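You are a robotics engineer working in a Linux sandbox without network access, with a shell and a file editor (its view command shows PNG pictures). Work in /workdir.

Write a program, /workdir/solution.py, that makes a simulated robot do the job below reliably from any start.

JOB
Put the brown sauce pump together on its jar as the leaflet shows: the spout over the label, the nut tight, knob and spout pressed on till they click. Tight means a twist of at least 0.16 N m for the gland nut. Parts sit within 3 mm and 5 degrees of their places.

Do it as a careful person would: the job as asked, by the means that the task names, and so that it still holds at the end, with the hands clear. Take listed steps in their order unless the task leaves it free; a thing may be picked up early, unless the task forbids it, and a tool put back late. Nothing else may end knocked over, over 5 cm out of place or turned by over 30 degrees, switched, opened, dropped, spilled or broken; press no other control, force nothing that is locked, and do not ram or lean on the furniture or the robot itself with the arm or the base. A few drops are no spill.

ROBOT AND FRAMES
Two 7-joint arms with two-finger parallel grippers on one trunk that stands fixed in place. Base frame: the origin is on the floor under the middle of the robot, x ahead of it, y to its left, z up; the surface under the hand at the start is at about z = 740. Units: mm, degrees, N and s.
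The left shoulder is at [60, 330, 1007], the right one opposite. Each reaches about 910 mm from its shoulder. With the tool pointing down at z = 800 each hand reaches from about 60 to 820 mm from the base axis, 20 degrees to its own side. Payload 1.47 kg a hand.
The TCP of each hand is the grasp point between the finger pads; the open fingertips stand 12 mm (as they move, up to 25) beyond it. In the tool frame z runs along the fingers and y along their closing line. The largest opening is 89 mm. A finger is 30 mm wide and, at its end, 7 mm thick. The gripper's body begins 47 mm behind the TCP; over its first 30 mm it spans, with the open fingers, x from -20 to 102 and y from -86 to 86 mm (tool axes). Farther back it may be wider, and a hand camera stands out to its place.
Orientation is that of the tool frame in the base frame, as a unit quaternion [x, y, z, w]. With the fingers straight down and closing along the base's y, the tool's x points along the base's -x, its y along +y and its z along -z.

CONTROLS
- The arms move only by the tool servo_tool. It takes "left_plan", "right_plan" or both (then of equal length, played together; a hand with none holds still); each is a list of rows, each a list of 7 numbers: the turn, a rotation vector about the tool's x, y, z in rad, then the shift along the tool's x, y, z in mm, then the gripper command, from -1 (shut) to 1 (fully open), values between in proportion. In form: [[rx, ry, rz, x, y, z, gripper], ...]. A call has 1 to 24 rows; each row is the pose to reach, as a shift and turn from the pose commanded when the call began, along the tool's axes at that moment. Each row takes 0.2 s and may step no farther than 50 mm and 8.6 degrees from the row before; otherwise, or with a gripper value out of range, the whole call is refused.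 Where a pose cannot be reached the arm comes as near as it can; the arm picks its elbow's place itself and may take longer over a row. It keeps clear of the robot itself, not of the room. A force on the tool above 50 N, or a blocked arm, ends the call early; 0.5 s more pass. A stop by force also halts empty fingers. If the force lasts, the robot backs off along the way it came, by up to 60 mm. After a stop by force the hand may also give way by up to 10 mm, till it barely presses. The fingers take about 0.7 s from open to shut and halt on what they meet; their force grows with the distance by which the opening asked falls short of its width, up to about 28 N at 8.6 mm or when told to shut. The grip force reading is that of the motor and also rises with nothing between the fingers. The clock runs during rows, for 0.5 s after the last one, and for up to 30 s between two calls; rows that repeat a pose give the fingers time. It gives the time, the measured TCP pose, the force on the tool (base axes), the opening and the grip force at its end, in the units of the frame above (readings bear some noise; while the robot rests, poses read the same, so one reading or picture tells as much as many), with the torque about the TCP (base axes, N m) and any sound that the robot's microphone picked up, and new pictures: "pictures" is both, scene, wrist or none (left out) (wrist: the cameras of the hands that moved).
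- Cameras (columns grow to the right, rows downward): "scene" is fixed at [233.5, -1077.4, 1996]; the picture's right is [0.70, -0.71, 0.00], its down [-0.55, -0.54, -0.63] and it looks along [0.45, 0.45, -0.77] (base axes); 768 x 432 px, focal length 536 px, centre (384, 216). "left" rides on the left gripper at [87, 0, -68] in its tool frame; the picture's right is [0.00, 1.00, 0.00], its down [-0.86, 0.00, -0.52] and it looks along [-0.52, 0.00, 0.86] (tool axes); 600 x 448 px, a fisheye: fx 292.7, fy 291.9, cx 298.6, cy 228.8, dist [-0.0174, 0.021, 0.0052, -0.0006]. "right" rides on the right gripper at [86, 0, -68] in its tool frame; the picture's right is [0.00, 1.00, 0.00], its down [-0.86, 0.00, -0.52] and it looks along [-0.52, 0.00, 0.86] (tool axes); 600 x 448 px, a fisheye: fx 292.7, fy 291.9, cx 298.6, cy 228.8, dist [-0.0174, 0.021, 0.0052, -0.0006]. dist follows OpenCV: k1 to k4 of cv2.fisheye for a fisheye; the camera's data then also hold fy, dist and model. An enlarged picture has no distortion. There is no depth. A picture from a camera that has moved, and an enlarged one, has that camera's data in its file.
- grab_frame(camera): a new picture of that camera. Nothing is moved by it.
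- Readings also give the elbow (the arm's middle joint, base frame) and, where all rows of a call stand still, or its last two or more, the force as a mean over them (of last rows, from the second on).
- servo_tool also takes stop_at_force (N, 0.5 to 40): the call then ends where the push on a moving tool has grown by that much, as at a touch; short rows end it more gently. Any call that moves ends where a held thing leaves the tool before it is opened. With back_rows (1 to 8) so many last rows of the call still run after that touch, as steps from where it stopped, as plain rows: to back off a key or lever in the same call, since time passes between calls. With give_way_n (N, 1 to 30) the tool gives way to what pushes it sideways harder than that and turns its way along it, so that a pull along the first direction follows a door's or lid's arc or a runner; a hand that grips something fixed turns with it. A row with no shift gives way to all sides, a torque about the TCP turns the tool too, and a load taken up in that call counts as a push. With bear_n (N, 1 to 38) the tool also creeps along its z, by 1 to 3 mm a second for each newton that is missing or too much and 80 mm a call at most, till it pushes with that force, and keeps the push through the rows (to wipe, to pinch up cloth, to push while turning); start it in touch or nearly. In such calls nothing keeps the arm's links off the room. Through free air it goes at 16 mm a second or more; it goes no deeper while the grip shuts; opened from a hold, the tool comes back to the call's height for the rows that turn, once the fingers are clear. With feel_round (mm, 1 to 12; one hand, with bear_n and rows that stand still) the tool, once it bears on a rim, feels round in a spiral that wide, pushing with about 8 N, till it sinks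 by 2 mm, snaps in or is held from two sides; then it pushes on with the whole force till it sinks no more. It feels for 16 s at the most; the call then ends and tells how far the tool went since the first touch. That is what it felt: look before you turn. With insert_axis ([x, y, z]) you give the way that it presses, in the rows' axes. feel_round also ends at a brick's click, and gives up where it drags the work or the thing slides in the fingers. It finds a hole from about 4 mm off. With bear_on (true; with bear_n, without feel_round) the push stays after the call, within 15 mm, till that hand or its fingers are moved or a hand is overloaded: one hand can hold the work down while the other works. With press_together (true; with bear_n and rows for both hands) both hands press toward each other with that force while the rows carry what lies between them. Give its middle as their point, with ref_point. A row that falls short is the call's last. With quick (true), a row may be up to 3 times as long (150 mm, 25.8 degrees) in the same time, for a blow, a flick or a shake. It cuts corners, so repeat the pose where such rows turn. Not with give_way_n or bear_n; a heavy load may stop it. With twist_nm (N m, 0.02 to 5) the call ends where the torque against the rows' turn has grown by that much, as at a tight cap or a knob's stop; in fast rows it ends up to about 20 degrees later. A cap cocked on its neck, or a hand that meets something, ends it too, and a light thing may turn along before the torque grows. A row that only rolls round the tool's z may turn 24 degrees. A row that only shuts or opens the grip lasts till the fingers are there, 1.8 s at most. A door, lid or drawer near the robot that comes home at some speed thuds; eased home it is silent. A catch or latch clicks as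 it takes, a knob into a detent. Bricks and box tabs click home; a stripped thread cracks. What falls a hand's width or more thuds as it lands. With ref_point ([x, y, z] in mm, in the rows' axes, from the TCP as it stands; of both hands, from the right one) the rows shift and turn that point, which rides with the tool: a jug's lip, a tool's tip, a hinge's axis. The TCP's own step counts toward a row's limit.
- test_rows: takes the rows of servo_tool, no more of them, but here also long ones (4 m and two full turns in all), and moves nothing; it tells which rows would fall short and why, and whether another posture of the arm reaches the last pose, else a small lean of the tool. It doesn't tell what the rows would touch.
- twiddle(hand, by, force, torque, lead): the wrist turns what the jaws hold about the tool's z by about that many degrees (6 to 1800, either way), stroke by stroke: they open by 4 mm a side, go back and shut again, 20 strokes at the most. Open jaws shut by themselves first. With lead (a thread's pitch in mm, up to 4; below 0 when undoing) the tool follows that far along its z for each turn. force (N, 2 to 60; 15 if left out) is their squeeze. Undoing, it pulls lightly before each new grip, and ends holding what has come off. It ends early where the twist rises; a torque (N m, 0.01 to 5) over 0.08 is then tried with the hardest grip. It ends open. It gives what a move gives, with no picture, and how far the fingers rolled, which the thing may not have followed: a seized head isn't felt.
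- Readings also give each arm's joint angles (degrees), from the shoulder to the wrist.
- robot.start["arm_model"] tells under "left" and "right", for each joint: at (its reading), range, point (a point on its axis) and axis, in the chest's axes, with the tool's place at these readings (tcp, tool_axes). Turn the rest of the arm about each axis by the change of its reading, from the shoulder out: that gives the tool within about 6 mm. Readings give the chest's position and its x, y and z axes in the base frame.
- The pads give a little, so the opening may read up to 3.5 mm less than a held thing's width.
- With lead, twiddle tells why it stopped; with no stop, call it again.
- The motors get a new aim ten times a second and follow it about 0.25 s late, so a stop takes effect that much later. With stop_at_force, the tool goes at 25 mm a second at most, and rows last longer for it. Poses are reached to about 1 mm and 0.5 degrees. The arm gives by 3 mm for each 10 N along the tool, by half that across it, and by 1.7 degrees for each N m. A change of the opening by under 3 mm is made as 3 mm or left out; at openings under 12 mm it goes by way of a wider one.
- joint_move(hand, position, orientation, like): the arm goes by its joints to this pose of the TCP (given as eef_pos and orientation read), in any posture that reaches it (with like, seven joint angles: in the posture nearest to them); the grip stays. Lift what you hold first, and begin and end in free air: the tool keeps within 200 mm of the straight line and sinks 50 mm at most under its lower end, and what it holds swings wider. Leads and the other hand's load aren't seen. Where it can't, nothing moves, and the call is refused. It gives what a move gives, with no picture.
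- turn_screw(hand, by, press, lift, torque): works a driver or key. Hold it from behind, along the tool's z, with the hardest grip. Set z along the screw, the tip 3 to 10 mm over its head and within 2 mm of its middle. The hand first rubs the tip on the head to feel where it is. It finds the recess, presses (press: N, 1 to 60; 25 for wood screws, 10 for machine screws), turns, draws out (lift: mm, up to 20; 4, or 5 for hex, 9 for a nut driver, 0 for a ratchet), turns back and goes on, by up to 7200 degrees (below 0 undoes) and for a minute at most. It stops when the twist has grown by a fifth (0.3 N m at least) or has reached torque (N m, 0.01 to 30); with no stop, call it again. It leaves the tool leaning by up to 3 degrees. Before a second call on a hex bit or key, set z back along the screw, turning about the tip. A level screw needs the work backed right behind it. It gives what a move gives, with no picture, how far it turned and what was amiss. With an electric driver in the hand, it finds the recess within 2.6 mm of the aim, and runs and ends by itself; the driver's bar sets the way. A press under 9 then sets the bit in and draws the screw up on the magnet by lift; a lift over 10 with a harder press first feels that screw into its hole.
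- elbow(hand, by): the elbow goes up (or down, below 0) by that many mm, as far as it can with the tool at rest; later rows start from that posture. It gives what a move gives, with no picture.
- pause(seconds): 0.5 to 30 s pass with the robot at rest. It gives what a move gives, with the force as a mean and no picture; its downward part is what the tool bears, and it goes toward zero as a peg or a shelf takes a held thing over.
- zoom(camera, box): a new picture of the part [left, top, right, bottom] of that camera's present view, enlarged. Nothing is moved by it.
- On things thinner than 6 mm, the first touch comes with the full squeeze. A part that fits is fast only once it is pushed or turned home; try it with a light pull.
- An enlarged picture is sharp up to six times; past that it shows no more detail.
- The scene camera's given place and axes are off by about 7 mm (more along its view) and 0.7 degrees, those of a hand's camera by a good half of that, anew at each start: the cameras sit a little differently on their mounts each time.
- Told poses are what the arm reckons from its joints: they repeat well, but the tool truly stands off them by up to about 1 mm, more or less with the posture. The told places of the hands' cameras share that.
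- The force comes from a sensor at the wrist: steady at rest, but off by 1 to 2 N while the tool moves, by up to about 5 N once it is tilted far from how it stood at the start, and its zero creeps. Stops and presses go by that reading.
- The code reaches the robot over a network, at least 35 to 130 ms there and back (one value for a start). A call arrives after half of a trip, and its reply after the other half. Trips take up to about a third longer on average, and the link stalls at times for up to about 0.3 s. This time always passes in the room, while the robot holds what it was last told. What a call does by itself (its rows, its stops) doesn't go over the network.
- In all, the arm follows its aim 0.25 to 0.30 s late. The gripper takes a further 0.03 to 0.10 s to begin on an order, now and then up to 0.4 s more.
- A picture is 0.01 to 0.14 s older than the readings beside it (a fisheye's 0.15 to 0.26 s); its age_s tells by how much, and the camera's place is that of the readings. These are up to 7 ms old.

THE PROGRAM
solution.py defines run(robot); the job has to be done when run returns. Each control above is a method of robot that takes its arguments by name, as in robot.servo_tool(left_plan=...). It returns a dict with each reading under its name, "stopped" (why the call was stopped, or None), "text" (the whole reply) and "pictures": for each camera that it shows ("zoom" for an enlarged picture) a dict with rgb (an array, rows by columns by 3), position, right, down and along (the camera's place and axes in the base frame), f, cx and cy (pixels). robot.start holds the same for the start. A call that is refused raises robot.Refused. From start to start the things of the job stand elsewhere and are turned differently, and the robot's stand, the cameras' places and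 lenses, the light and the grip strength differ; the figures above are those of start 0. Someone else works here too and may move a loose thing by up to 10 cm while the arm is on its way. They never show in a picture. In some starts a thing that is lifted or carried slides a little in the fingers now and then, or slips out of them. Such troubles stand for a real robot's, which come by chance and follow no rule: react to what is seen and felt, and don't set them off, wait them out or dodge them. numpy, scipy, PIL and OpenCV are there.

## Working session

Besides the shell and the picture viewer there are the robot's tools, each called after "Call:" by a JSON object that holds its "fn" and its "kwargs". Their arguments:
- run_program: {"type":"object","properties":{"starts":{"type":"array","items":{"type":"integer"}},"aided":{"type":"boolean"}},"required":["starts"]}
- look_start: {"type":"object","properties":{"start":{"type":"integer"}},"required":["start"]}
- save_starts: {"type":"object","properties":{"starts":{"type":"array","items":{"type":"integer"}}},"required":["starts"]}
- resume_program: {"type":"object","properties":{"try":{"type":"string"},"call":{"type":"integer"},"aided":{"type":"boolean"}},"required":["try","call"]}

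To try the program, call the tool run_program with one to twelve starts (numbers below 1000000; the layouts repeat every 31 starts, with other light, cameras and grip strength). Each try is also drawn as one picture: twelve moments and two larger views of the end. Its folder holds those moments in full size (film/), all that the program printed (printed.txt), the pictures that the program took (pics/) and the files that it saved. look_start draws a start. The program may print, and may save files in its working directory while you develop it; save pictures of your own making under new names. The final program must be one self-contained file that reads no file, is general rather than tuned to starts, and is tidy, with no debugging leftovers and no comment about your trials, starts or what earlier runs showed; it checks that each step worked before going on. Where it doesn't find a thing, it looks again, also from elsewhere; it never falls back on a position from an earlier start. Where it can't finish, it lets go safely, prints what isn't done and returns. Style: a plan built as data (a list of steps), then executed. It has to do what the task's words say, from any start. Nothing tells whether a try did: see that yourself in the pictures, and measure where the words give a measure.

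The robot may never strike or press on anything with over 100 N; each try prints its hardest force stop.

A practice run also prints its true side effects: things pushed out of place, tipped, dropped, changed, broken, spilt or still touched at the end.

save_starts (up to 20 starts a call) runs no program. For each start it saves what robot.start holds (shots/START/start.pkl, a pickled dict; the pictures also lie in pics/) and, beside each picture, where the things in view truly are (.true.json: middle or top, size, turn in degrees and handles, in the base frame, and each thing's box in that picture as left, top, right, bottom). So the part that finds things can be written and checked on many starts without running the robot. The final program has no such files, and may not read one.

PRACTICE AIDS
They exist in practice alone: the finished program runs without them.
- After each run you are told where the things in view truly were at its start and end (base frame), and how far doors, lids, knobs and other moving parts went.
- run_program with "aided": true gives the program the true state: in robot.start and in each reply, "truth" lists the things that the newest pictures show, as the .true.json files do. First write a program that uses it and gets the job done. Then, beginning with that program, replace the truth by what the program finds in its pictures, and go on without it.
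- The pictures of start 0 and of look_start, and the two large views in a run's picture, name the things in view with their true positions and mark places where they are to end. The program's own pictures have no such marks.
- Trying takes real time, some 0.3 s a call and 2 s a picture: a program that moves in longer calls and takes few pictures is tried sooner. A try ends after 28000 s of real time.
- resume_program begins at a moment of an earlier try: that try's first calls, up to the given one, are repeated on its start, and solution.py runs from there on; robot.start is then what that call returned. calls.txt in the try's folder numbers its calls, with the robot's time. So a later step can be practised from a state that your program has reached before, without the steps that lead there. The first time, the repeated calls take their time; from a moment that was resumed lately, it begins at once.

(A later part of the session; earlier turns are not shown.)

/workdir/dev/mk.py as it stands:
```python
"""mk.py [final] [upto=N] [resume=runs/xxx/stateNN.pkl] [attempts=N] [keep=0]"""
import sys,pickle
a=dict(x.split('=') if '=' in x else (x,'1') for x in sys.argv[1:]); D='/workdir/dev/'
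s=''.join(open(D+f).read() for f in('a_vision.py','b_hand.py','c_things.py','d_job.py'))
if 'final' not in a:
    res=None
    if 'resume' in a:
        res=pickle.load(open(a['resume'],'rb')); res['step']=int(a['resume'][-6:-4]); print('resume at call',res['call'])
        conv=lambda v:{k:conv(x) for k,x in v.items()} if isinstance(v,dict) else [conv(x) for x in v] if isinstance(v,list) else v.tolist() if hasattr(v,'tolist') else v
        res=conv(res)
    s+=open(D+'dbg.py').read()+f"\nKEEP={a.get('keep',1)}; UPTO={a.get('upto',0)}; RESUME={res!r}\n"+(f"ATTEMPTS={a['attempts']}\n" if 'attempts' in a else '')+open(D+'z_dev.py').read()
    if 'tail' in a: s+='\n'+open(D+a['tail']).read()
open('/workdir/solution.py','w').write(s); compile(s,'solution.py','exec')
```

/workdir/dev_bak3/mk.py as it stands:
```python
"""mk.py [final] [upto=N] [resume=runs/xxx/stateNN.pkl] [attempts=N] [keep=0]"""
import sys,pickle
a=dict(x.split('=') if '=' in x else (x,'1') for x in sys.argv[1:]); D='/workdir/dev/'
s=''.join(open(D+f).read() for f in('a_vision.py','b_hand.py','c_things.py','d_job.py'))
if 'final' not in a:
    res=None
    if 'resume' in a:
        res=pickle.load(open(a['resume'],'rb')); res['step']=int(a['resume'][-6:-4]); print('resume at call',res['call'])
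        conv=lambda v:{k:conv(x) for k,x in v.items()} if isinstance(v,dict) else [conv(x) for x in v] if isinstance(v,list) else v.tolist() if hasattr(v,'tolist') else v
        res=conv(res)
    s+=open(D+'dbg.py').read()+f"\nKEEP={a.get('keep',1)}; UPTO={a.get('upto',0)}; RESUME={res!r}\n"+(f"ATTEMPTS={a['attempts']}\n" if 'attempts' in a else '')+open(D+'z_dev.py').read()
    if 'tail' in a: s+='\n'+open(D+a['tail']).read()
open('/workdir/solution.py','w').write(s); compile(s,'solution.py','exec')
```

```bash
cd /workdir; cat dev/a_vision.py
```

```text
from collections import namedtuple
from contextlib import suppress
from dataclasses import dataclass
from functools import cached_property
from itertools import product

import cv2
import numpy as np
from scipy.optimize import least_squares
from scipy.spatial.transform import Rotation

UP = np.array([0.0, 0.0, 1.0])


# ---------------------------------------------------------------- geometry

class Pose:
    """A rigid placement: rotation matrix R and position p in mm."""

    def __init__(self, p=(0, 0, 0), R=None):
        self.p = np.array(p, float)
        self.R = np.eye(3) if R is None else np.array(R, float)

    def __mul__(self, other):
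        return Pose(self(other.p), self.R @ other.R)

    def __call__(self, points):
        return np.asarray(points, float) @ self.R.T + self.p

    def inverse(self):
        return Pose(-self.R.T @ self.p, self.R.T)

    def shifted(self, by):
        return Pose(self.p + by, self.R)

    def nudged(self, step):
        """Shifted by step[:3] and turned about its own origin by step[3:] degrees."""
        return Pose(self.p + step[:3], turn(step[3:]) @ self.R)

    def step_to(self, other):
        """The step by which this pose is nudged to the other."""
        return np.r_[other.p - self.p, Rotation.from_matrix(other.R @ self.R.T).as_rotvec(degrees=True)]

    def distance(self, other):
        """The largest difference from another pose, in mm or degrees."""
        return np.abs(self.step_to(other)).max()

    def turned_about(self, pivot, degrees):
        """Turned about a point that is given in its own frame."""
        return (self * Pose(pivot)).nudged([0, 0, 0, *degrees]) * Pose(pivot).inverse()

    def turned(self, yaws, pivot=(0, 0, 0)):
        """This pose turned by each of the yaws."""
        return [self.turned_about(pivot, [0, 0, yaw]) for yaw in yaws]

    @property
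    def yaw(self):
        return np.degrees(np.arctan2(-self.R[0, 1], self.R[1, 1]))

    @property
    def heading(self):
        """The yaw of a tool that points down with its x the way that this pose's z leans."""
        return np.degrees(np.arctan2(-self.R[1, 2], -self.R[0, 2]))

    @property
    def tilt(self):
        return np.degrees(np.arccos(np.clip(self.R[2, 2], -1, 1)))


def turn(degrees):
    return Rotation.from_rotvec(np.asarray(degrees, float), degrees=True).as_matrix()


def upright(p, yaw=0.0):
    return Pose(p, turn([0, 0, yaw]))


def pointing_down(p, yaw=0.0):
    return Pose(p, turn([0, 0, yaw]) @ np.diag([-1.0, 1.0, -1.0]))


def leaning(p, yaw, lean):
    """A tool that points down and then leans about its closing line; a positive lean raises the camera."""
    return pointing_down(p, yaw) * Pose(R=turn([0, lean, 0]))


def wrap(angle, period=360.0):
    return (angle + period / 2) % period - period / 2


def unit(v):
    return v / (np.linalg.norm(v, axis=-1, keepdims=True) + 1e-12)


def apart(a, b):
    """The level distance between two points."""
    return float(np.hypot(a[0] - b[0], a[1] - b[1]))


def best(options):
    """The choice with the highest merit, of pairs of merit and choice."""
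    return max(options, key=lambda option: option[0])[1]


def fingertip(width):
    """How far the fingertips stand beyond the TCP: they swing on 55 mm links."""
    return np.sqrt(55.0 ** 2 - (width / 2 - 9.0) ** 2) - 29.5


# ---------------------------------------------------------------- shapes
# A shape gives the points and directions of the edges that it shows to an eye.

class Turned:
    """A solid of revolution. Its (radius, height) profile runs from the foot up and over the top."""

    def __init__(self, *profile, at=(0, 0, 0), plain=()):
        self.profile = np.array(profile, float)
        self.at = np.array(at, float)
        self.plain, self.top = plain, self.profile[:, 1].max()
        self.section = np.zeros((4 * int(self.profile[:, 1].max()) + 9, 4 * int(self.profile[:, 0].max()) + 9), np.uint8)
        cv2.fillPoly(self.section, [np.round(self.profile * 4 + [0, 2]).astype(np.int32)], 1)
        self.section = cv2.erode(self.section, np.ones((3, 3), np.uint8))

    def edges(self, eye, spacing):
        eye = eye - self.at
        sides = np.roll(self.profile, -1, 0) - self.profile
        normals = unit(sides[:, ::-1] * [1, -1])
        points, directions = [], []
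        for i, (r, z) in enumerate(self.profile):
            if r > 0 and i not in self.plain:
                a = np.linspace(0, 2 * np.pi, max(12, int(2 * np.pi * r / spacing)), endpoint=False)
                radial = np.stack([np.cos(a), np.sin(a), 0 * a], 1)
                ring = r * radial + z * UP
                below, above = (((n[0] * radial + n[1] * UP) * (eye - ring)).sum(1) > 0 for n in normals[[i - 1, i]])
                shown = (below != above) | (below & above & (normals[i - 1] @ normals[i] < 0.65))
                points.append(ring[shown])
                directions.append(np.cross(UP, radial[shown]))
            if abs(sides[i, 0]) < 0.01 and sides[i, 1] > 4 and np.hypot(*eye[:2]) > 2 * r > 0:
                heights = np.arange(z + 1, z + sides[i, 1] - 0.9, spacing)[:, None]
                for sign in (1, -1):
                    a = np.arctan2(eye[1], eye[0]) + sign * np.arccos(r / np.hypot(*eye[:2]))
                    points.append([r * np.cos(a), r * np.sin(a), 0] + heights * UP)
                    directions.append(0 * heights + UP)
        return np.vstack(points) + self.at, np.vstack(directions)

    def outside(self, points):
        """How far points lie outside the solid, seen from above."""
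        return np.linalg.norm((points - self.at)[..., :2], axis=-1) - self.profile[:, 0].max()

    def contains(self, points):
        q = points - self.at
        rows = np.clip(np.round(q[..., 2] * 4 + 2), 0, self.section.shape[0] - 1).astype(int)
        columns = np.clip(np.round(np.hypot(q[..., 0], q[..., 1]) * 4), 0, self.section.shape[1] - 1).astype(int)
        return self.section[rows, columns] > 0


class Block:
    """An upright box with round corners; with a wall's thickness, an open one with a round rim."""

    def __init__(self, half_x, half_y, corner, foot, top, wall=0.0):
        self.core = np.array([half_x - corner, half_y - corner, 0.0])
        self.corner, self.foot, self.top, self.wall = corner, foot, top, wall

    def outline(self, spacing):
        """Points round the box at height 0, and the outward direction at each."""
        bases, outward = [], []
        for along, across in (np.eye(3)[[0, 1]], np.eye(3)[[1, 0]]):
            steps = np.linspace(-1, 1, int(self.core @ along / spacing) + 2)[:, None] * self.core * along
            for sign in (1, -1):
                bases.append(steps + sign * self.core * across)
                outward.append(0 * steps + sign * across)
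        a = np.radians([30, 60, 120, 150, 210, 240, 300, 330])
        outward.append(np.stack([np.cos(a), np.sin(a), 0 * a], 1))
        bases.append(np.sign(outward[-1]) * self.core)
        return np.vstack(bases) + self.corner * np.vstack(outward), np.vstack(outward)

    def edges(self, eye, spacing):
        rim, outward = self.outline(spacing)
        directions = np.cross(UP, outward)
        facing = (unit(eye - rim) * outward).sum(1) > 0.15
        edges = [(rim[facing] + self.foot * UP, directions[facing])]
        if self.wall:
            bead = rim - self.wall / 2 * outward + (self.top - self.wall / 2) * UP
            sideways = unit(np.cross(directions, eye - bead))
            for flank in (sideways, -sideways):
                shown = flank[:, 2] > -0.3
                edges.append(((bead + self.wall / 2 * flank)[shown], directions[shown]))
        else:
            edges.append((rim + self.top * UP, directions))
        return (np.vstack(v) for v in zip(*edges))

    def outside(self, points):
        """How far points lie outside the box, seen from above."""
        return np.linalg.norm(np.maximum(np.abs(points[..., :2]) - self.core[:2], 0), axis=-1) - self.corner

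    def contains(self, points):
        return (self.outside(points) < -0.4) & (points[..., 2] > self.foot - 3) & (points[..., 2] < self.top - 0.4 - 2 * self.wall)


class Pipe:
    """A round tube along a chain of points."""

    def __init__(self, radius, *path):
        self.radius, self.path = radius, np.array(path, float)

    def edges(self, eye, spacing):
        points, directions = [], []
        for a, b in zip(self.path, self.path[1:]):
            count = max(1, int(np.linalg.norm(b - a) / spacing))
            middles = a + (np.arange(count)[:, None] + 0.5) / count * (b - a)
            sideways = np.cross(unit(b - a), unit(eye - middles))
            clear = np.linalg.norm(sideways, axis=1) > 0.3
            for sign in (1, -1):
                points.append((middles + sign * self.radius * unit(sideways))[clear])
                directions.append((0 * middles + unit(b - a))[clear])
        return np.vstack(points), np.vstack(directions)

    def contains(self, points):
        inside = np.zeros(points.shape[:-1], bool)
        for a, b in zip(self.path, self.path[1:]):
            t = np.clip((points - a) @ (b - a) / ((b - a) @ (b - a)), 0, 1)
            inside |= np.linalg.norm(points - a - t[..., None] * (b - a), axis=-1) < self.radius - 0.4
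        return inside


class Sphere:
    """A mirror ball. It shows its outline and, more plainly, the horizon."""

    def __init__(self, radius):
        self.radius = radius

    def edges(self, eye, spacing):
        centre = self.radius * UP
        sight = unit(eye - centre)
        a = np.linspace(0, 2 * np.pi, 24, endpoint=False)[:, None]
        u = unit(np.cross(sight, [0.0, 1.0, 0.2]))
        outline = np.cos(a) * u + np.sin(a) * np.cross(sight, u)
        horizon = unit(sight + np.hstack([np.cos(a), np.sin(a), 0 * a - 0.07]))
        return (centre + self.radius * np.vstack([outline, horizon]),
                np.vstack([unit(np.roll(loop, -1, 0) - np.roll(loop, 1, 0)) for loop in (outline, horizon)]))

    def contains(self, points):
        return np.zeros(points.shape[:-1], bool)


def hidden(shapes, points, eye):
    """Which of the points the shapes hide from the eye."""
    steps = np.cumsum(np.linspace(0.6, 4.0, 60))[:, None, None]
    sight = points + steps * unit(eye - points)
    return np.any([shape.contains(sight).any(0) for shape in shapes], 0)


# ---------------------------------------------------------------- pictures

class View:
    """A hand camera's picture, with the pose of the tool and of the camera on it."""

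    def __init__(self, picture, tool, mount, width):
        self.lens, self.tool, self.mount, self.width = picture, tool, mount, width
        self.rgb = picture["rgb"]
        smooth = cv2.GaussianBlur(np.sqrt(self.rgb.astype(np.float32) + 6), (0, 0), 1.1)
        self.slopes = [cv2.Sobel(smooth, cv2.CV_32F, dx, 1 - dx, scale=1 / 8) for dx in (1, 0)]
        self.interest = np.ones(self.rgb.shape[:2], np.float32)
        self.grain = max(0.02, float(np.percentile(np.sqrt(sum(s ** 2 for s in self.slopes).sum(2)), 35)))

    @property
    def eye(self):
        return self.tool(self.mount.p)

    def pixels(self, points, mount=None):
        return project(self.lens, (self.tool * (mount or self.mount)).inverse()(points))

    def sample(self, image, pixels):
        flat = pixels.reshape(-1, 2).astype(np.float32)
        padded = np.resize(flat, (-(-len(flat) // 1000), 1000, 2))
        values = cv2.remap(image, padded, None, cv2.INTER_LINEAR)
        return values.reshape(padded.shape[0] * 1000, -1)[:len(flat)].reshape(*pixels.shape[:-1], -1)

    def brightness(self, points):
        return np.median(self.sample(self.rgb, self.pixels(points)).sum(1))

    def contrast(self, pixels, normals):
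        """The change of colour across and along edges, in units of the picture's grain."""
        du, dv = (self.sample(s, pixels) for s in self.slopes)
        nu, nv = normals[..., :1], normals[..., 1:]
        return (np.linalg.norm(du * nu + dv * nv, axis=-1) / self.grain,
                np.linalg.norm(dv * nu - du * nv, axis=-1) / self.grain)

    def edge_field(self, blur):
        """The directions of the picture's edges as double angles, scaled from 0 to 1 by how plain they are."""
        smooth = cv2.GaussianBlur(np.sqrt(self.rgb.astype(np.float32) + 6), (0, 0), blur)
        du, dv = (cv2.Sobel(smooth, cv2.CV_32F, dx, 1 - dx, scale=2.5 * blur / 8) for dx in (1, 0))
        scale = self.interest / ((du * du + dv * dv).sum(2) + 1)
        return np.dstack([(du * du - dv * dv).sum(2) * scale, 2 * (du * dv).sum(2) * scale])

    def corners(self):
        """How strongly the picture changes in all directions round each pixel, from 0 to 1."""
        change = sum(cv2.cornerMinEigenVal(np.sqrt(plane.astype(np.float32) + 6), 9) for plane in cv2.split(self.rgb))
        return np.clip(change / 6, 0, 1) ** 0.4 * self.interest

    def discount(self, points, radius):
        """Makes a search pay little heed to what lies within some pixels of the points."""
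        for pixel in self.pixels(points).astype(int).tolist():
            cv2.circle(self.interest, pixel, radius, 0.2, -1)

    def likeness(self, colour):
        """How like a colour each pixel is, from 0 to 1. Hue counts for much and brightness for little."""
        mix = np.array([[1 / 3, 1 / 3, 1 / 3], [1, -1, 0], [0, -1, 1]]) / [[0.55], [0.15], [0.17]]
        gap = np.log((cv2.blur(self.rgb, (3, 3)) + 10.0) / (np.array(colour) + 10.0)) @ mix.T
        return np.exp(-(gap ** 2).sum(2) / 2).astype(np.float32)

    def normals(self, points, directions):
        """The pixels of edge points, the edges' normals there, and the pixels per mm."""
        pixels = self.pixels(points)
        along = unit(self.pixels(points + 0.1 * directions) - pixels)
        across = unit(np.cross(directions, points - self.eye))
        normals = along[..., ::-1] * [1, -1]
        return pixels, normals, np.abs(((self.pixels(points + across) - pixels) * normals).sum(-1)) + 1e-6

    def sees(self, points):
        """Which points lie in the picture, and not behind the gripper."""
        pixels = self.pixels(points)
        size = np.array(self.rgb.shape[1::-1])
        clear = ((pixels > 4) & (pixels < size - 5)).all(-1)
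        eye, ray = self.mount.p, self.tool.inverse()(points) - self.mount.p
        clear &= unit(ray) @ self.mount.R[:, 2] > 0.48
        tip = fingertip(self.width)
        for x in (15.5, 8.0, 0.0, -8.0, -15.5):
            t = (x - eye[0]) / np.minimum(ray[..., 0], -1e-6)
            y, z = np.abs(eye[1] + t * ray[..., 1]) - self.width / 2, eye[2] + t * ray[..., 2]
            finger = (y > -0.6) & (((y < 8) & (z < tip + 0.8)) | ((y < 15) & (z < tip - 7)))
            clear &= ~((t < 1) & (finger | ((y > -3) & (z < tip - 36)) | (z < -38)))
        return clear


def project(lens, points):
    """The pixels of points that are given in the camera's frame."""
    if lens.get("model") == "fisheye":
        radius = np.hypot(points[..., 0], points[..., 1]) + 1e-9
        angle = np.arctan2(radius, points[..., 2])
        scale = angle * np.polyval([*lens["dist"][::-1], 1.0], angle ** 2) / radius
    else:
        scale = 1 / np.maximum(points[..., 2], 1e-3)
    focal = [lens["f"], lens.get("fy", lens["f"])]
    return points[..., :2] * scale[..., None] * focal + [lens["cx"] - 0.5, lens["cy"] - 0.5]


def shown_edges(shapes, pose, view, spacing, screens=()):
    """The edges of a thing that a view shows, in the thing's frame. Screens are (shapes, pose) in the way."""
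    eye = pose.inverse()(view.eye)
    points, directions = (np.vstack(v) for v in zip(*(shape.edges(eye, spacing) for shape in shapes)))
    keep = view.sees(pose(points)) & ~hidden(shapes, points, eye)
    for screen, place in screens:
        keep &= ~hidden(screen, (place.inverse() * pose)(points), place.inverse()(view.eye))
    return points[keep], directions[keep]


def match_edges(shapes, pose, view, reach, screens=()):
    """Pairs each edge point of a thing with the best edge of the picture within reach (mm)."""
    points, directions = shown_edges(shapes, pose, view, 1.5, screens)
    if not len(points):
        return points, np.zeros((0, 2)), np.zeros((0, 2)), np.zeros(0), np.zeros(0)
    pixels, normals, scale = view.normals(pose(points), directions @ pose.R.T)
    span = np.maximum(reach * scale, 1.8)[:, None]
    steps = np.linspace(-1, 1, 2 * int(span.max() * 1.5) + 3)
    across, along = view.contrast(pixels[:, None] + (span * steps)[..., None] * normals[:, None], normals[:, None])
    peak = np.zeros(across.shape, bool)
    peak[:, 1:-1] = (across[:, 1:-1] >= across[:, :-2]) & (across[:, 1:-1] > across[:, 2:])
    merit = np.where(peak & (across > 2.5) & (across > 1.8 * along), np.sqrt(across) * np.exp(-steps ** 2), 0)
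    top, rows = np.clip(merit.argmax(1), 1, len(steps) - 2), np.arange(len(points))
    a, b, c = (across[rows, top + k] for k in (-1, 0, 1))
    offset = steps[top] + np.clip((a - c) / np.minimum(2 * (a - 2 * b + c), -1e-6), -1, 1) * (steps[1] - steps[0])
    weight = np.where(merit[rows, top] > 0, np.minimum(b / 8, 1.0), 0.0)
    return points, pixels + span * offset[:, None] * normals, normals, scale, weight


Fit = namedtuple("Fit", "pose support count")


def fit_edges(shapes, start, views, slack, reach=2.0, screens=(), pivot=(0, 0, 0), mount_slack=(0,) * 6):
    """Fits a thing's edges to the views. With mount_slack, it also corrects the camera's mount in them.

    A slack is the expected error of the six values of a pose, which turns about the pivot; zero holds a value fixed.
    The support is the share of the edges that were found.
    """
    slack = np.array([slack, mount_slack], float)
    free, pivot, mount = slack > 0, Pose(pivot), views[0].mount

    def placed(x):
        steps = np.zeros(slack.shape)
        steps[free] = x * slack[free]
        return (start * pivot).nudged(steps[0]) * pivot.inverse(), mount.nudged(steps[1])

    def misses(pose, camera, view, points, targets, normals, scale):
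        return ((view.pixels(pose(points), camera) - targets) * normals).sum(1) / scale

    def residuals(x, matches, tolerance):
        poses, terms = placed(x), [x]
        for *match, weight in matches:
            miss = misses(*poses, *match) / tolerance
            terms.append(np.sqrt(weight) * miss / np.sqrt(1 + miss ** 2 / 2))
        return np.concatenate(terms)

    x = np.zeros(free.sum())
    while True:
        pose, camera = placed(x)
        for view in views:
            view.mount = camera
        matches = [(view, *match_edges(shapes, pose, view, max(reach, 0.7), screens)) for view in views]
        if reach < 0.5:
            break
        x = least_squares(residuals, x, args=(matches, max(reach / 3, 0.2)), xtol=1e-4, ftol=1e-4, max_nfev=12).x
        reach *= 0.65
    found = np.concatenate([(np.abs(misses(pose, camera, *m[:-1])) < np.maximum(0.4, 0.7 / m[4])) & (m[5] > 0)
                            for m in matches])
    return Fit(pose, found.sum() / max(len(found), 15), len(found))


def sweep(thing, view, poses, radius, step, count=3, screens=()):
    """The likeliest places of a thing, shifted from one of the poses by up to radius, with their scores."""
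    blur = max(0.55 * step * view.lens["f"] / np.linalg.norm(poses[0].p - view.eye), 1.0)
    field = view.edge_field(blur)
    likeness = view.likeness(thing.colour) if thing.colour else None
    tiles = int(radius / 40) + 1
    middles = (np.arange(tiles) + 0.5) / tiles * 2 * radius - radius
    span = np.arange(-round(radius / tiles / step), round(radius / tiles / step) + 1) * step
    offsets = np.array([[x, y, 0] for x in span for y in span])
    results = []
    for pose in (pose.shifted([x, y, 0]) for x in middles for y in middles for pose in poses):
        points, directions = shown_edges(thing.shapes, pose, view, max(thing.radius / 6, 2.0), screens)
        if len(points) < 10:
            continue
        u, v = view.normals(pose(points), directions @ pose.R.T)[1].T
        along = view.sample(field, view.pixels(pose(points) + offsets[:, None]))
        scores = (along * np.stack([u * u - v * v, 2 * u * v], 1)).sum((1, 2)) / (len(points) + 10)
        patch = thing.coloured_at(pose)
        if patch is not None:
            scores *= 0.25 + 0.75 * view.sample(likeness, view.pixels(pose(patch) + offsets[:, None])).mean((1, 2))
        results += [(scores[k], pose.shifted(offsets[k])) for k in np.argsort(-scores)[:25]]
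    found = []
    for score, pose in sorted(results, key=lambda result: -result[0]):
        if score > 0.08 and len(found) < count and all(thing.mismatch(pose, other) > 3 * step for _, other in found):
            found.append((score, pose))
    return found
```

```bash
cd /workdir; python3 dev/mk.py keep=0; cat dev/z_dev.py | head -140; cat dev/sm.py; cat dev/show.sh
```

```text
# ================= dev layer
import pickle, sys, time as _time, traceback
np.set_printoptions(suppress=True,precision=1,linewidth=200)
LOG=open('log.txt','w',buffering=1); ST=dict(n=0,t=0,T={},T0={},calls=0,step='',robot=None)
def log(*a): print(f"[{ST['t']:.0f} #{ST['calls']}]",*a,file=LOG)
KEY={'jar':'jar','lid':'lid','seal':'seal','barrel':'barrel','ball':'ball','spring':'spring','plunger':'plunger','rod guide':'guide','gland nut':'nut','knob':'knob','spout':'spout','peg board':'peg','drying board':'drying'}
def key(n): w=n.split(); return w[-2] if w[-1]=='board' else w[-1]
def tdesc(t): return f"{t['centre'][:2]} z{t['foot_top_z']} yaw {t['yaw']} tilt {t['tilt']}"
class Spy:
    def __init__(s,r): s.r=r; s.start=r.start; s.Refused=r.Refused; s.take(r.start)
    def take(s,rep):
        ST['t']=rep.get('time',ST['t'])
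        if 'truth' in rep: ST['T']={key(t['name']):t for t in rep['truth']}
    def __getattr__(s,name):
        def f(**k):
            rep=getattr(s.r,name)(**k); ST['calls']+=1; s.take(rep)
            ex=[l[:200] for l in rep['text'].split('\n') if l.strip() and not l.startswith(('left_','right_','time','chest','picture','stopped in row','stops so far')) and 'joints allow' not in l and name not in('zoom','grab_frame','pause')]
            opts={a:b for a,b in k.items() if 'plan' not in a and a not in('camera','box','seconds','like','orientation')}
            h='left' if 'left_plan' in k or k.get('hand')=='left' else 'right'
            if ex or (rep.get('stopped') and 'stop_at_force' not in opts) or (opts and 'stop_at_force' not in opts): log('     .',name,opts,'p',rep[h+'_eef_pos'],'F',rep[h+'_force'],'Tz',rep[h+'_wrist_torque'][2],'w',rep[h+'_grip_width'],'|',(rep.get('stopped') or '')[:110],ex)
            elif rep.get('stopped'): log('     . touch',rep[h+'_eef_pos'],'F',rep[h+'_force'],'' if 'as much as was asked' in rep['stopped'] else rep['stopped'])
            return rep
        return f
ALL=[JAR,LID,SEAL,BARREL,BALL,SPRING,PLUNGER,GUIDE,NUT,KNOB,SPOUT,PEG_BOARD,DRYING_BOARD]
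_fit=fit_edges
def fit_edges(shapes,start,views,slack,reach=2.0,screens=(),**k):
    f=_fit(shapes,start,views,slack,reach,screens,**k); th=[t for t in ALL if t.shapes is shapes]; n=KEY[th[0].name] if th else '?'
    v=views[0]; held=not v.tool.p.any(); caller=sys._getframe(1).f_code.co_name
    if caller.startswith('<'): caller=sys._getframe(2).f_code.co_name
    if not hasattr(v,'num'):
        ST['n']+=1; v.num=ST['n']; v.best=-1
        if KEEP: pickle.dump(([(w.lens,vars(w.tool),vars(w.mount),w.width) for w in views],n,vars(start),[([KEY[t.name] for t in ALL if t.shapes is sh][0],vars(p)) for sh,p in screens],ST['T']),open(f'v{v.num:03d}_{n}_{caller}.pkl','wb'))
    if f.support>v.best:
        v.best=f.support; cv2.imwrite(f'v{v.num:03d}_{n}_{caller}.jpg',overlay(v,[(shapes,f.pose)],600,screens)[:,:,::-1])
    d=f.pose.p-start.p; rv=Rotation.from_matrix(f.pose.R@start.R.T).as_rotvec(degrees=True); t=ST['T'].get(n)
    log(f'   v{v.num} {caller} {n} sup {f.support:.2f} n {f.count} p',f.pose.p,'yaw %.1f'%f.pose.yaw,'d',d,rv,'TRUE '+tdesc(t) if t else '')
    return f
_sweep=sweep
def sweep(thing,view,rest,radius,*a,**k):
    if len(rest)>40 and radius==20 or sys._getframe(1).f_code.co_name=='examine': return _sweep(thing,view,rest,radius,*a,**k)
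    t=_time.process_time(); r=_sweep(thing,view,rest,radius,*a,**k)
    if radius>30 or not r or r[0][0]<0.25:
        tt=ST['T'].get(KEY[thing.name]); log('   sweep',thing.name,radius,'%.1fs'%(_time.process_time()-t),[('%.2f'%s,p.p.round().tolist(),round(p.yaw)) for s,p in r],'TRUE '+tdesc(tt) if tt else '')
    return r
def spy(cls,name,after=None):
    f=getattr(cls,name)
    def g(s,*a,**k):
        r=f(s,*a,**k); log('  ',name,after(s,r,*a) if after else r); return r
    setattr(cls,name,g)
spy(Job,'enter',lambda s,r,h,m,d:f'probe {r} mouth {m} foot {(h.pose*h.hold).p} F {h.force}')
spy(Job,'close_on',lambda s,r,h,t,g,*a:f'{h.name} {t.name} w {h.width} yaw {h.yaw_of(g):.0f} lean {180-g.tilt:.0f} reach {h.reach_left(g):.0f} err {h.pose.p-g.p} F {h.force} J {np.round(h.reply[h.name+"_joint angles"])}')
spy(Hand,'open_to',lambda s,r,w:f'{w:.0f} -> w {s.width} sq {s.squeeze} p {s.pose.p} F {s.force}')
spy(Job,'shows_label'); spy(Job,'press_home',lambda s,r,h,*a:f'{r} F {h.force} foot {(h.pose*h.hold).p if h.part else h.pose.p}')
spy(Job,'slide_jar',lambda s,r,route,spins:f'{[p.p for p in route]} {spins}')
_lg=Job.let_go
def _let_go(s,h,*a): log('   let_go foot',(h.pose*h.hold).p,'F',h.force); return _lg(s,h,*a)
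Job.let_go=_let_go
def world(robot,job):
    T={}
    for cam in ('scene',):
        robot.grab_frame(camera=cam); T.update(ST['T'])
    for n,t in T.items():
        o=ST['T0'].get(n)
        if o and (np.abs(np.array(o['centre'])-t['centre']).max()>2.5 or abs(o['tilt']-t['tilt'])>3): log('  WORLD',n,tdesc(o),'->',tdesc(t))
        ST['T0'][n]=t
_run=run
def run(robot):
    aided='truth' in robot.start; robot=Spy(robot)
    for k,(title,action,*args) in enumerate(PLAN):
        def wrapped(job,*a,title=title,action=action):
            log('==',title)
            try: action(job,*a)
            except Setback as e: log('!! SETBACK',e); raise
            except Exception: log(traceback.format_exc()); raise
            finally:
                if aided: world(robot,job)
            if not (job.left.part or job.right.part):
                pickle.dump(dict(poses={t.name:vars(p) for t,p in job.poses.items()},built=[t.name for t in job.built],mounts=[vars(job.left.mount),vars(job.right.mount)],call=ST['calls']),open(f'state{[s[0] for s in PLAN0].index(title):02d}.pkl','wb'))
        PLAN[k]=(title,wrapped,*args)
    if RESUME:
        st=RESUME; by={t.name:t for t in ALL}; init=Job.__init__
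        robot.start['pictures']={k:robot.r.grab_frame(camera=k)['pictures'][k] for k in('left','right')}
        def new(s,r):
            init(s,r); s.poses={by[n]:Pose(**p) for n,p in st['poses'].items()}; s.built=[by[n] for n in st['built']]; s.left.mount,s.right.mount=[Pose(**m) for m in st['mounts']]; s.left.doubt=s.right.doubt=np.zeros(6)
        Job.__init__=new; del PLAN[:st['step']+1]
    if UPTO: del PLAN[[s[0] for s in PLAN].index(PLAN0[UPTO][0])+1:]
    _run(robot)
    log('END')
PLAN0=list(PLAN)
def pd(p): return f'{p.p} tilt {p.tilt:.0f} yaw {p.yaw:.0f}'
def tr(part): t=ST['T'].get(KEY[part.name]); return f"TRUE {t['centre']} tilt {t['tilt']}" if t else 'TRUE ?'
spy(Job,'leads',lambda s,r,v,part:f'{part.name} eye {v.eye.round()} '+' '.join(f'{m:.2f}{p.round()}' for m,p in r)+tr(part))
spy(Job,'side_grip',lambda s,r,part:f'{r[0].name} yaw {r[0].yaw_of(r[1]):.0f} hold {(r[1].inverse()*s.poses[part])([0,0,part.waist])} lean {np.degrees(np.arctan2(r[1].R[2,0],-r[1].R[2,2])):.0f} -> {s.righting_lean(r[0],part,r[1],r[1].inverse()*s.poses[part]):.0f}')
_ex=Job.examine
def _examine(s,part,point,expected,**kw):
    global fit_edges
    loud=fit_edges; fits=[]
    def quiet(sh,st,views,*a,**k):
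        f=_fit(sh,st,views,*a,**k)
        if len(views)==4: fits.append((f,views))
        return f
    fit_edges=quiet; t=_time.process_time()
    try: r=_ex(s,part,point,expected,**kw)
    finally: fit_edges=loud
    ST['n']+=1
    if fits:
        f,views=([x for x in fits if x[0].pose is r] or [max(fits,key=lambda x:x[0].support)])[0]
        tile(f"v{ST['n']:03d}_{KEY[part.name]}_examine.jpg",[overlay(v,[(part.shapes,f.pose)],400) for v in(views[0],views[3])],2)
        pickle.dump(([(w.lens,vars(w.tool),vars(w.mount),w.width) for w in views],KEY[part.name],vars(Pose(point)),{t.name:vars(p) for t,p in s.poses.items()},[t.name for t in s.built],ST['T']),open(f"x{ST['n']:03d}_{KEY[part.name]}.pkl",'wb'))
    log(f"   examine v{ST['n']} {part.name} at {point.round()} ->",f"{'OK' if r else 'none'} {f.pose(part.middle)} tilt {f.pose.tilt:.0f} sup {f.support:.2f} n {f.count}" if fits else 'nothing',tr(part),'%.0fs'%(_time.process_time()-t))
    return r
Job.examine=_examine
_ld=Job.leads
def _leads(s,v,part):
    global sweep
    loud=sweep; sweep=_sweep
    try: r=_ld(s,v,part)
    finally: sweep=loud
    ST['n']+=1; im=v.rgb.copy()
    for m,p in r: cv2.circle(im,tuple(v.pixels(p).astype(int).tolist()),int(4+20*m),(255,0,255),1)
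    cv2.imwrite(f"v{ST['n']:03d}_{KEY[part.name]}_leads.jpg",im[:,:,::-1]); return r
Job.leads=_leads

_br=View.brightness
def _brightness(s,p):
    r=_br(s,p); ST.setdefault('B',[]).append(int(r)); return r
View.brightness=_brightness
spy(Job,'lies_in_barrel',lambda s,r,h,part:f"{part.name} {r} {ST['B'][-4:]}")
"""short summary of the logs of a run number"""
import sys,glob,re
for d in sorted(glob.glob(f'/workdir/runs/{sys.argv[1]}_start{sys.argv[2] if len(sys.argv)>2 else "*"}'),key=lambda d:int(d.split('start')[1])):
    print('#####',d.split('/')[-1]); step=''; touches=0; o=[]; seen=set()
    for l in (x for x in open(d+"/log.txt") if x[0]=="[" or "Error" in x and not print(x)):
        t,l=(l.rstrip().split("] ",1)+[""])[:2]; t+=']'; s=re.sub(r'\s+',' ',l.strip())
        if s.startswith('=='): step=s[3:]; touches=0
        elif s.startswith('. touch'):
            touches+=1
            if len(s.split(']')[-1])>3: print(t,step,'|',s[:170])
        elif ' see_held ' in s:
            m=re.search(r'(v\d+) see_held (\w+) sup (\S+).*TRUE.*tilt (\d+)',s)
            if m and m[1] not in seen and (float(m[3])<0.7 or int(m[4])>2): print(t,step,'| held',m[1],m[3],'tilt',m[4])
            if m: seen.add(m[1])
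        elif s.startswith('enter'): o+=[f"{step.split()[2] if step.split()[1]=='the' else step}:{touches}"]*(touches>0); touches=0
        elif s.startswith(('!!','Traceback','END')) or 'Error' in s: print(t,s[:170]) if 'slipped out' not in s else 0
        elif s.startswith(('examine','side_grip','lies_in_barrel')): print(t,'  ',s[:170])
        elif s.startswith('WORLD'):
            n=s.split()[1]
            if n not in step and not(n=='jar' and 'jar' in step): print(t,step,'|',s[:150])
        elif s.startswith('. ') and not re.search(r"heard: (thud|snap)[a-z, ]*'\]|twiddle|torque grew|joint_move",s): print(t,step,'|',re.sub(r'servo_tool|Tz \S+','',s)[:200])
    print('   touches',' '.join(o))
show () 
{ 
    awk -v a=$2 -v b=$3 -F'#' '/^\[/{split($2,q,"]"); on=(q[1]>=a && q[1]<=b)} on' runs/$1/log.txt | grep -v "^\[.*servo_tool {} .*|  \['stops so far[^']*'\]$" | cut -c1-${4:-260}
}
```

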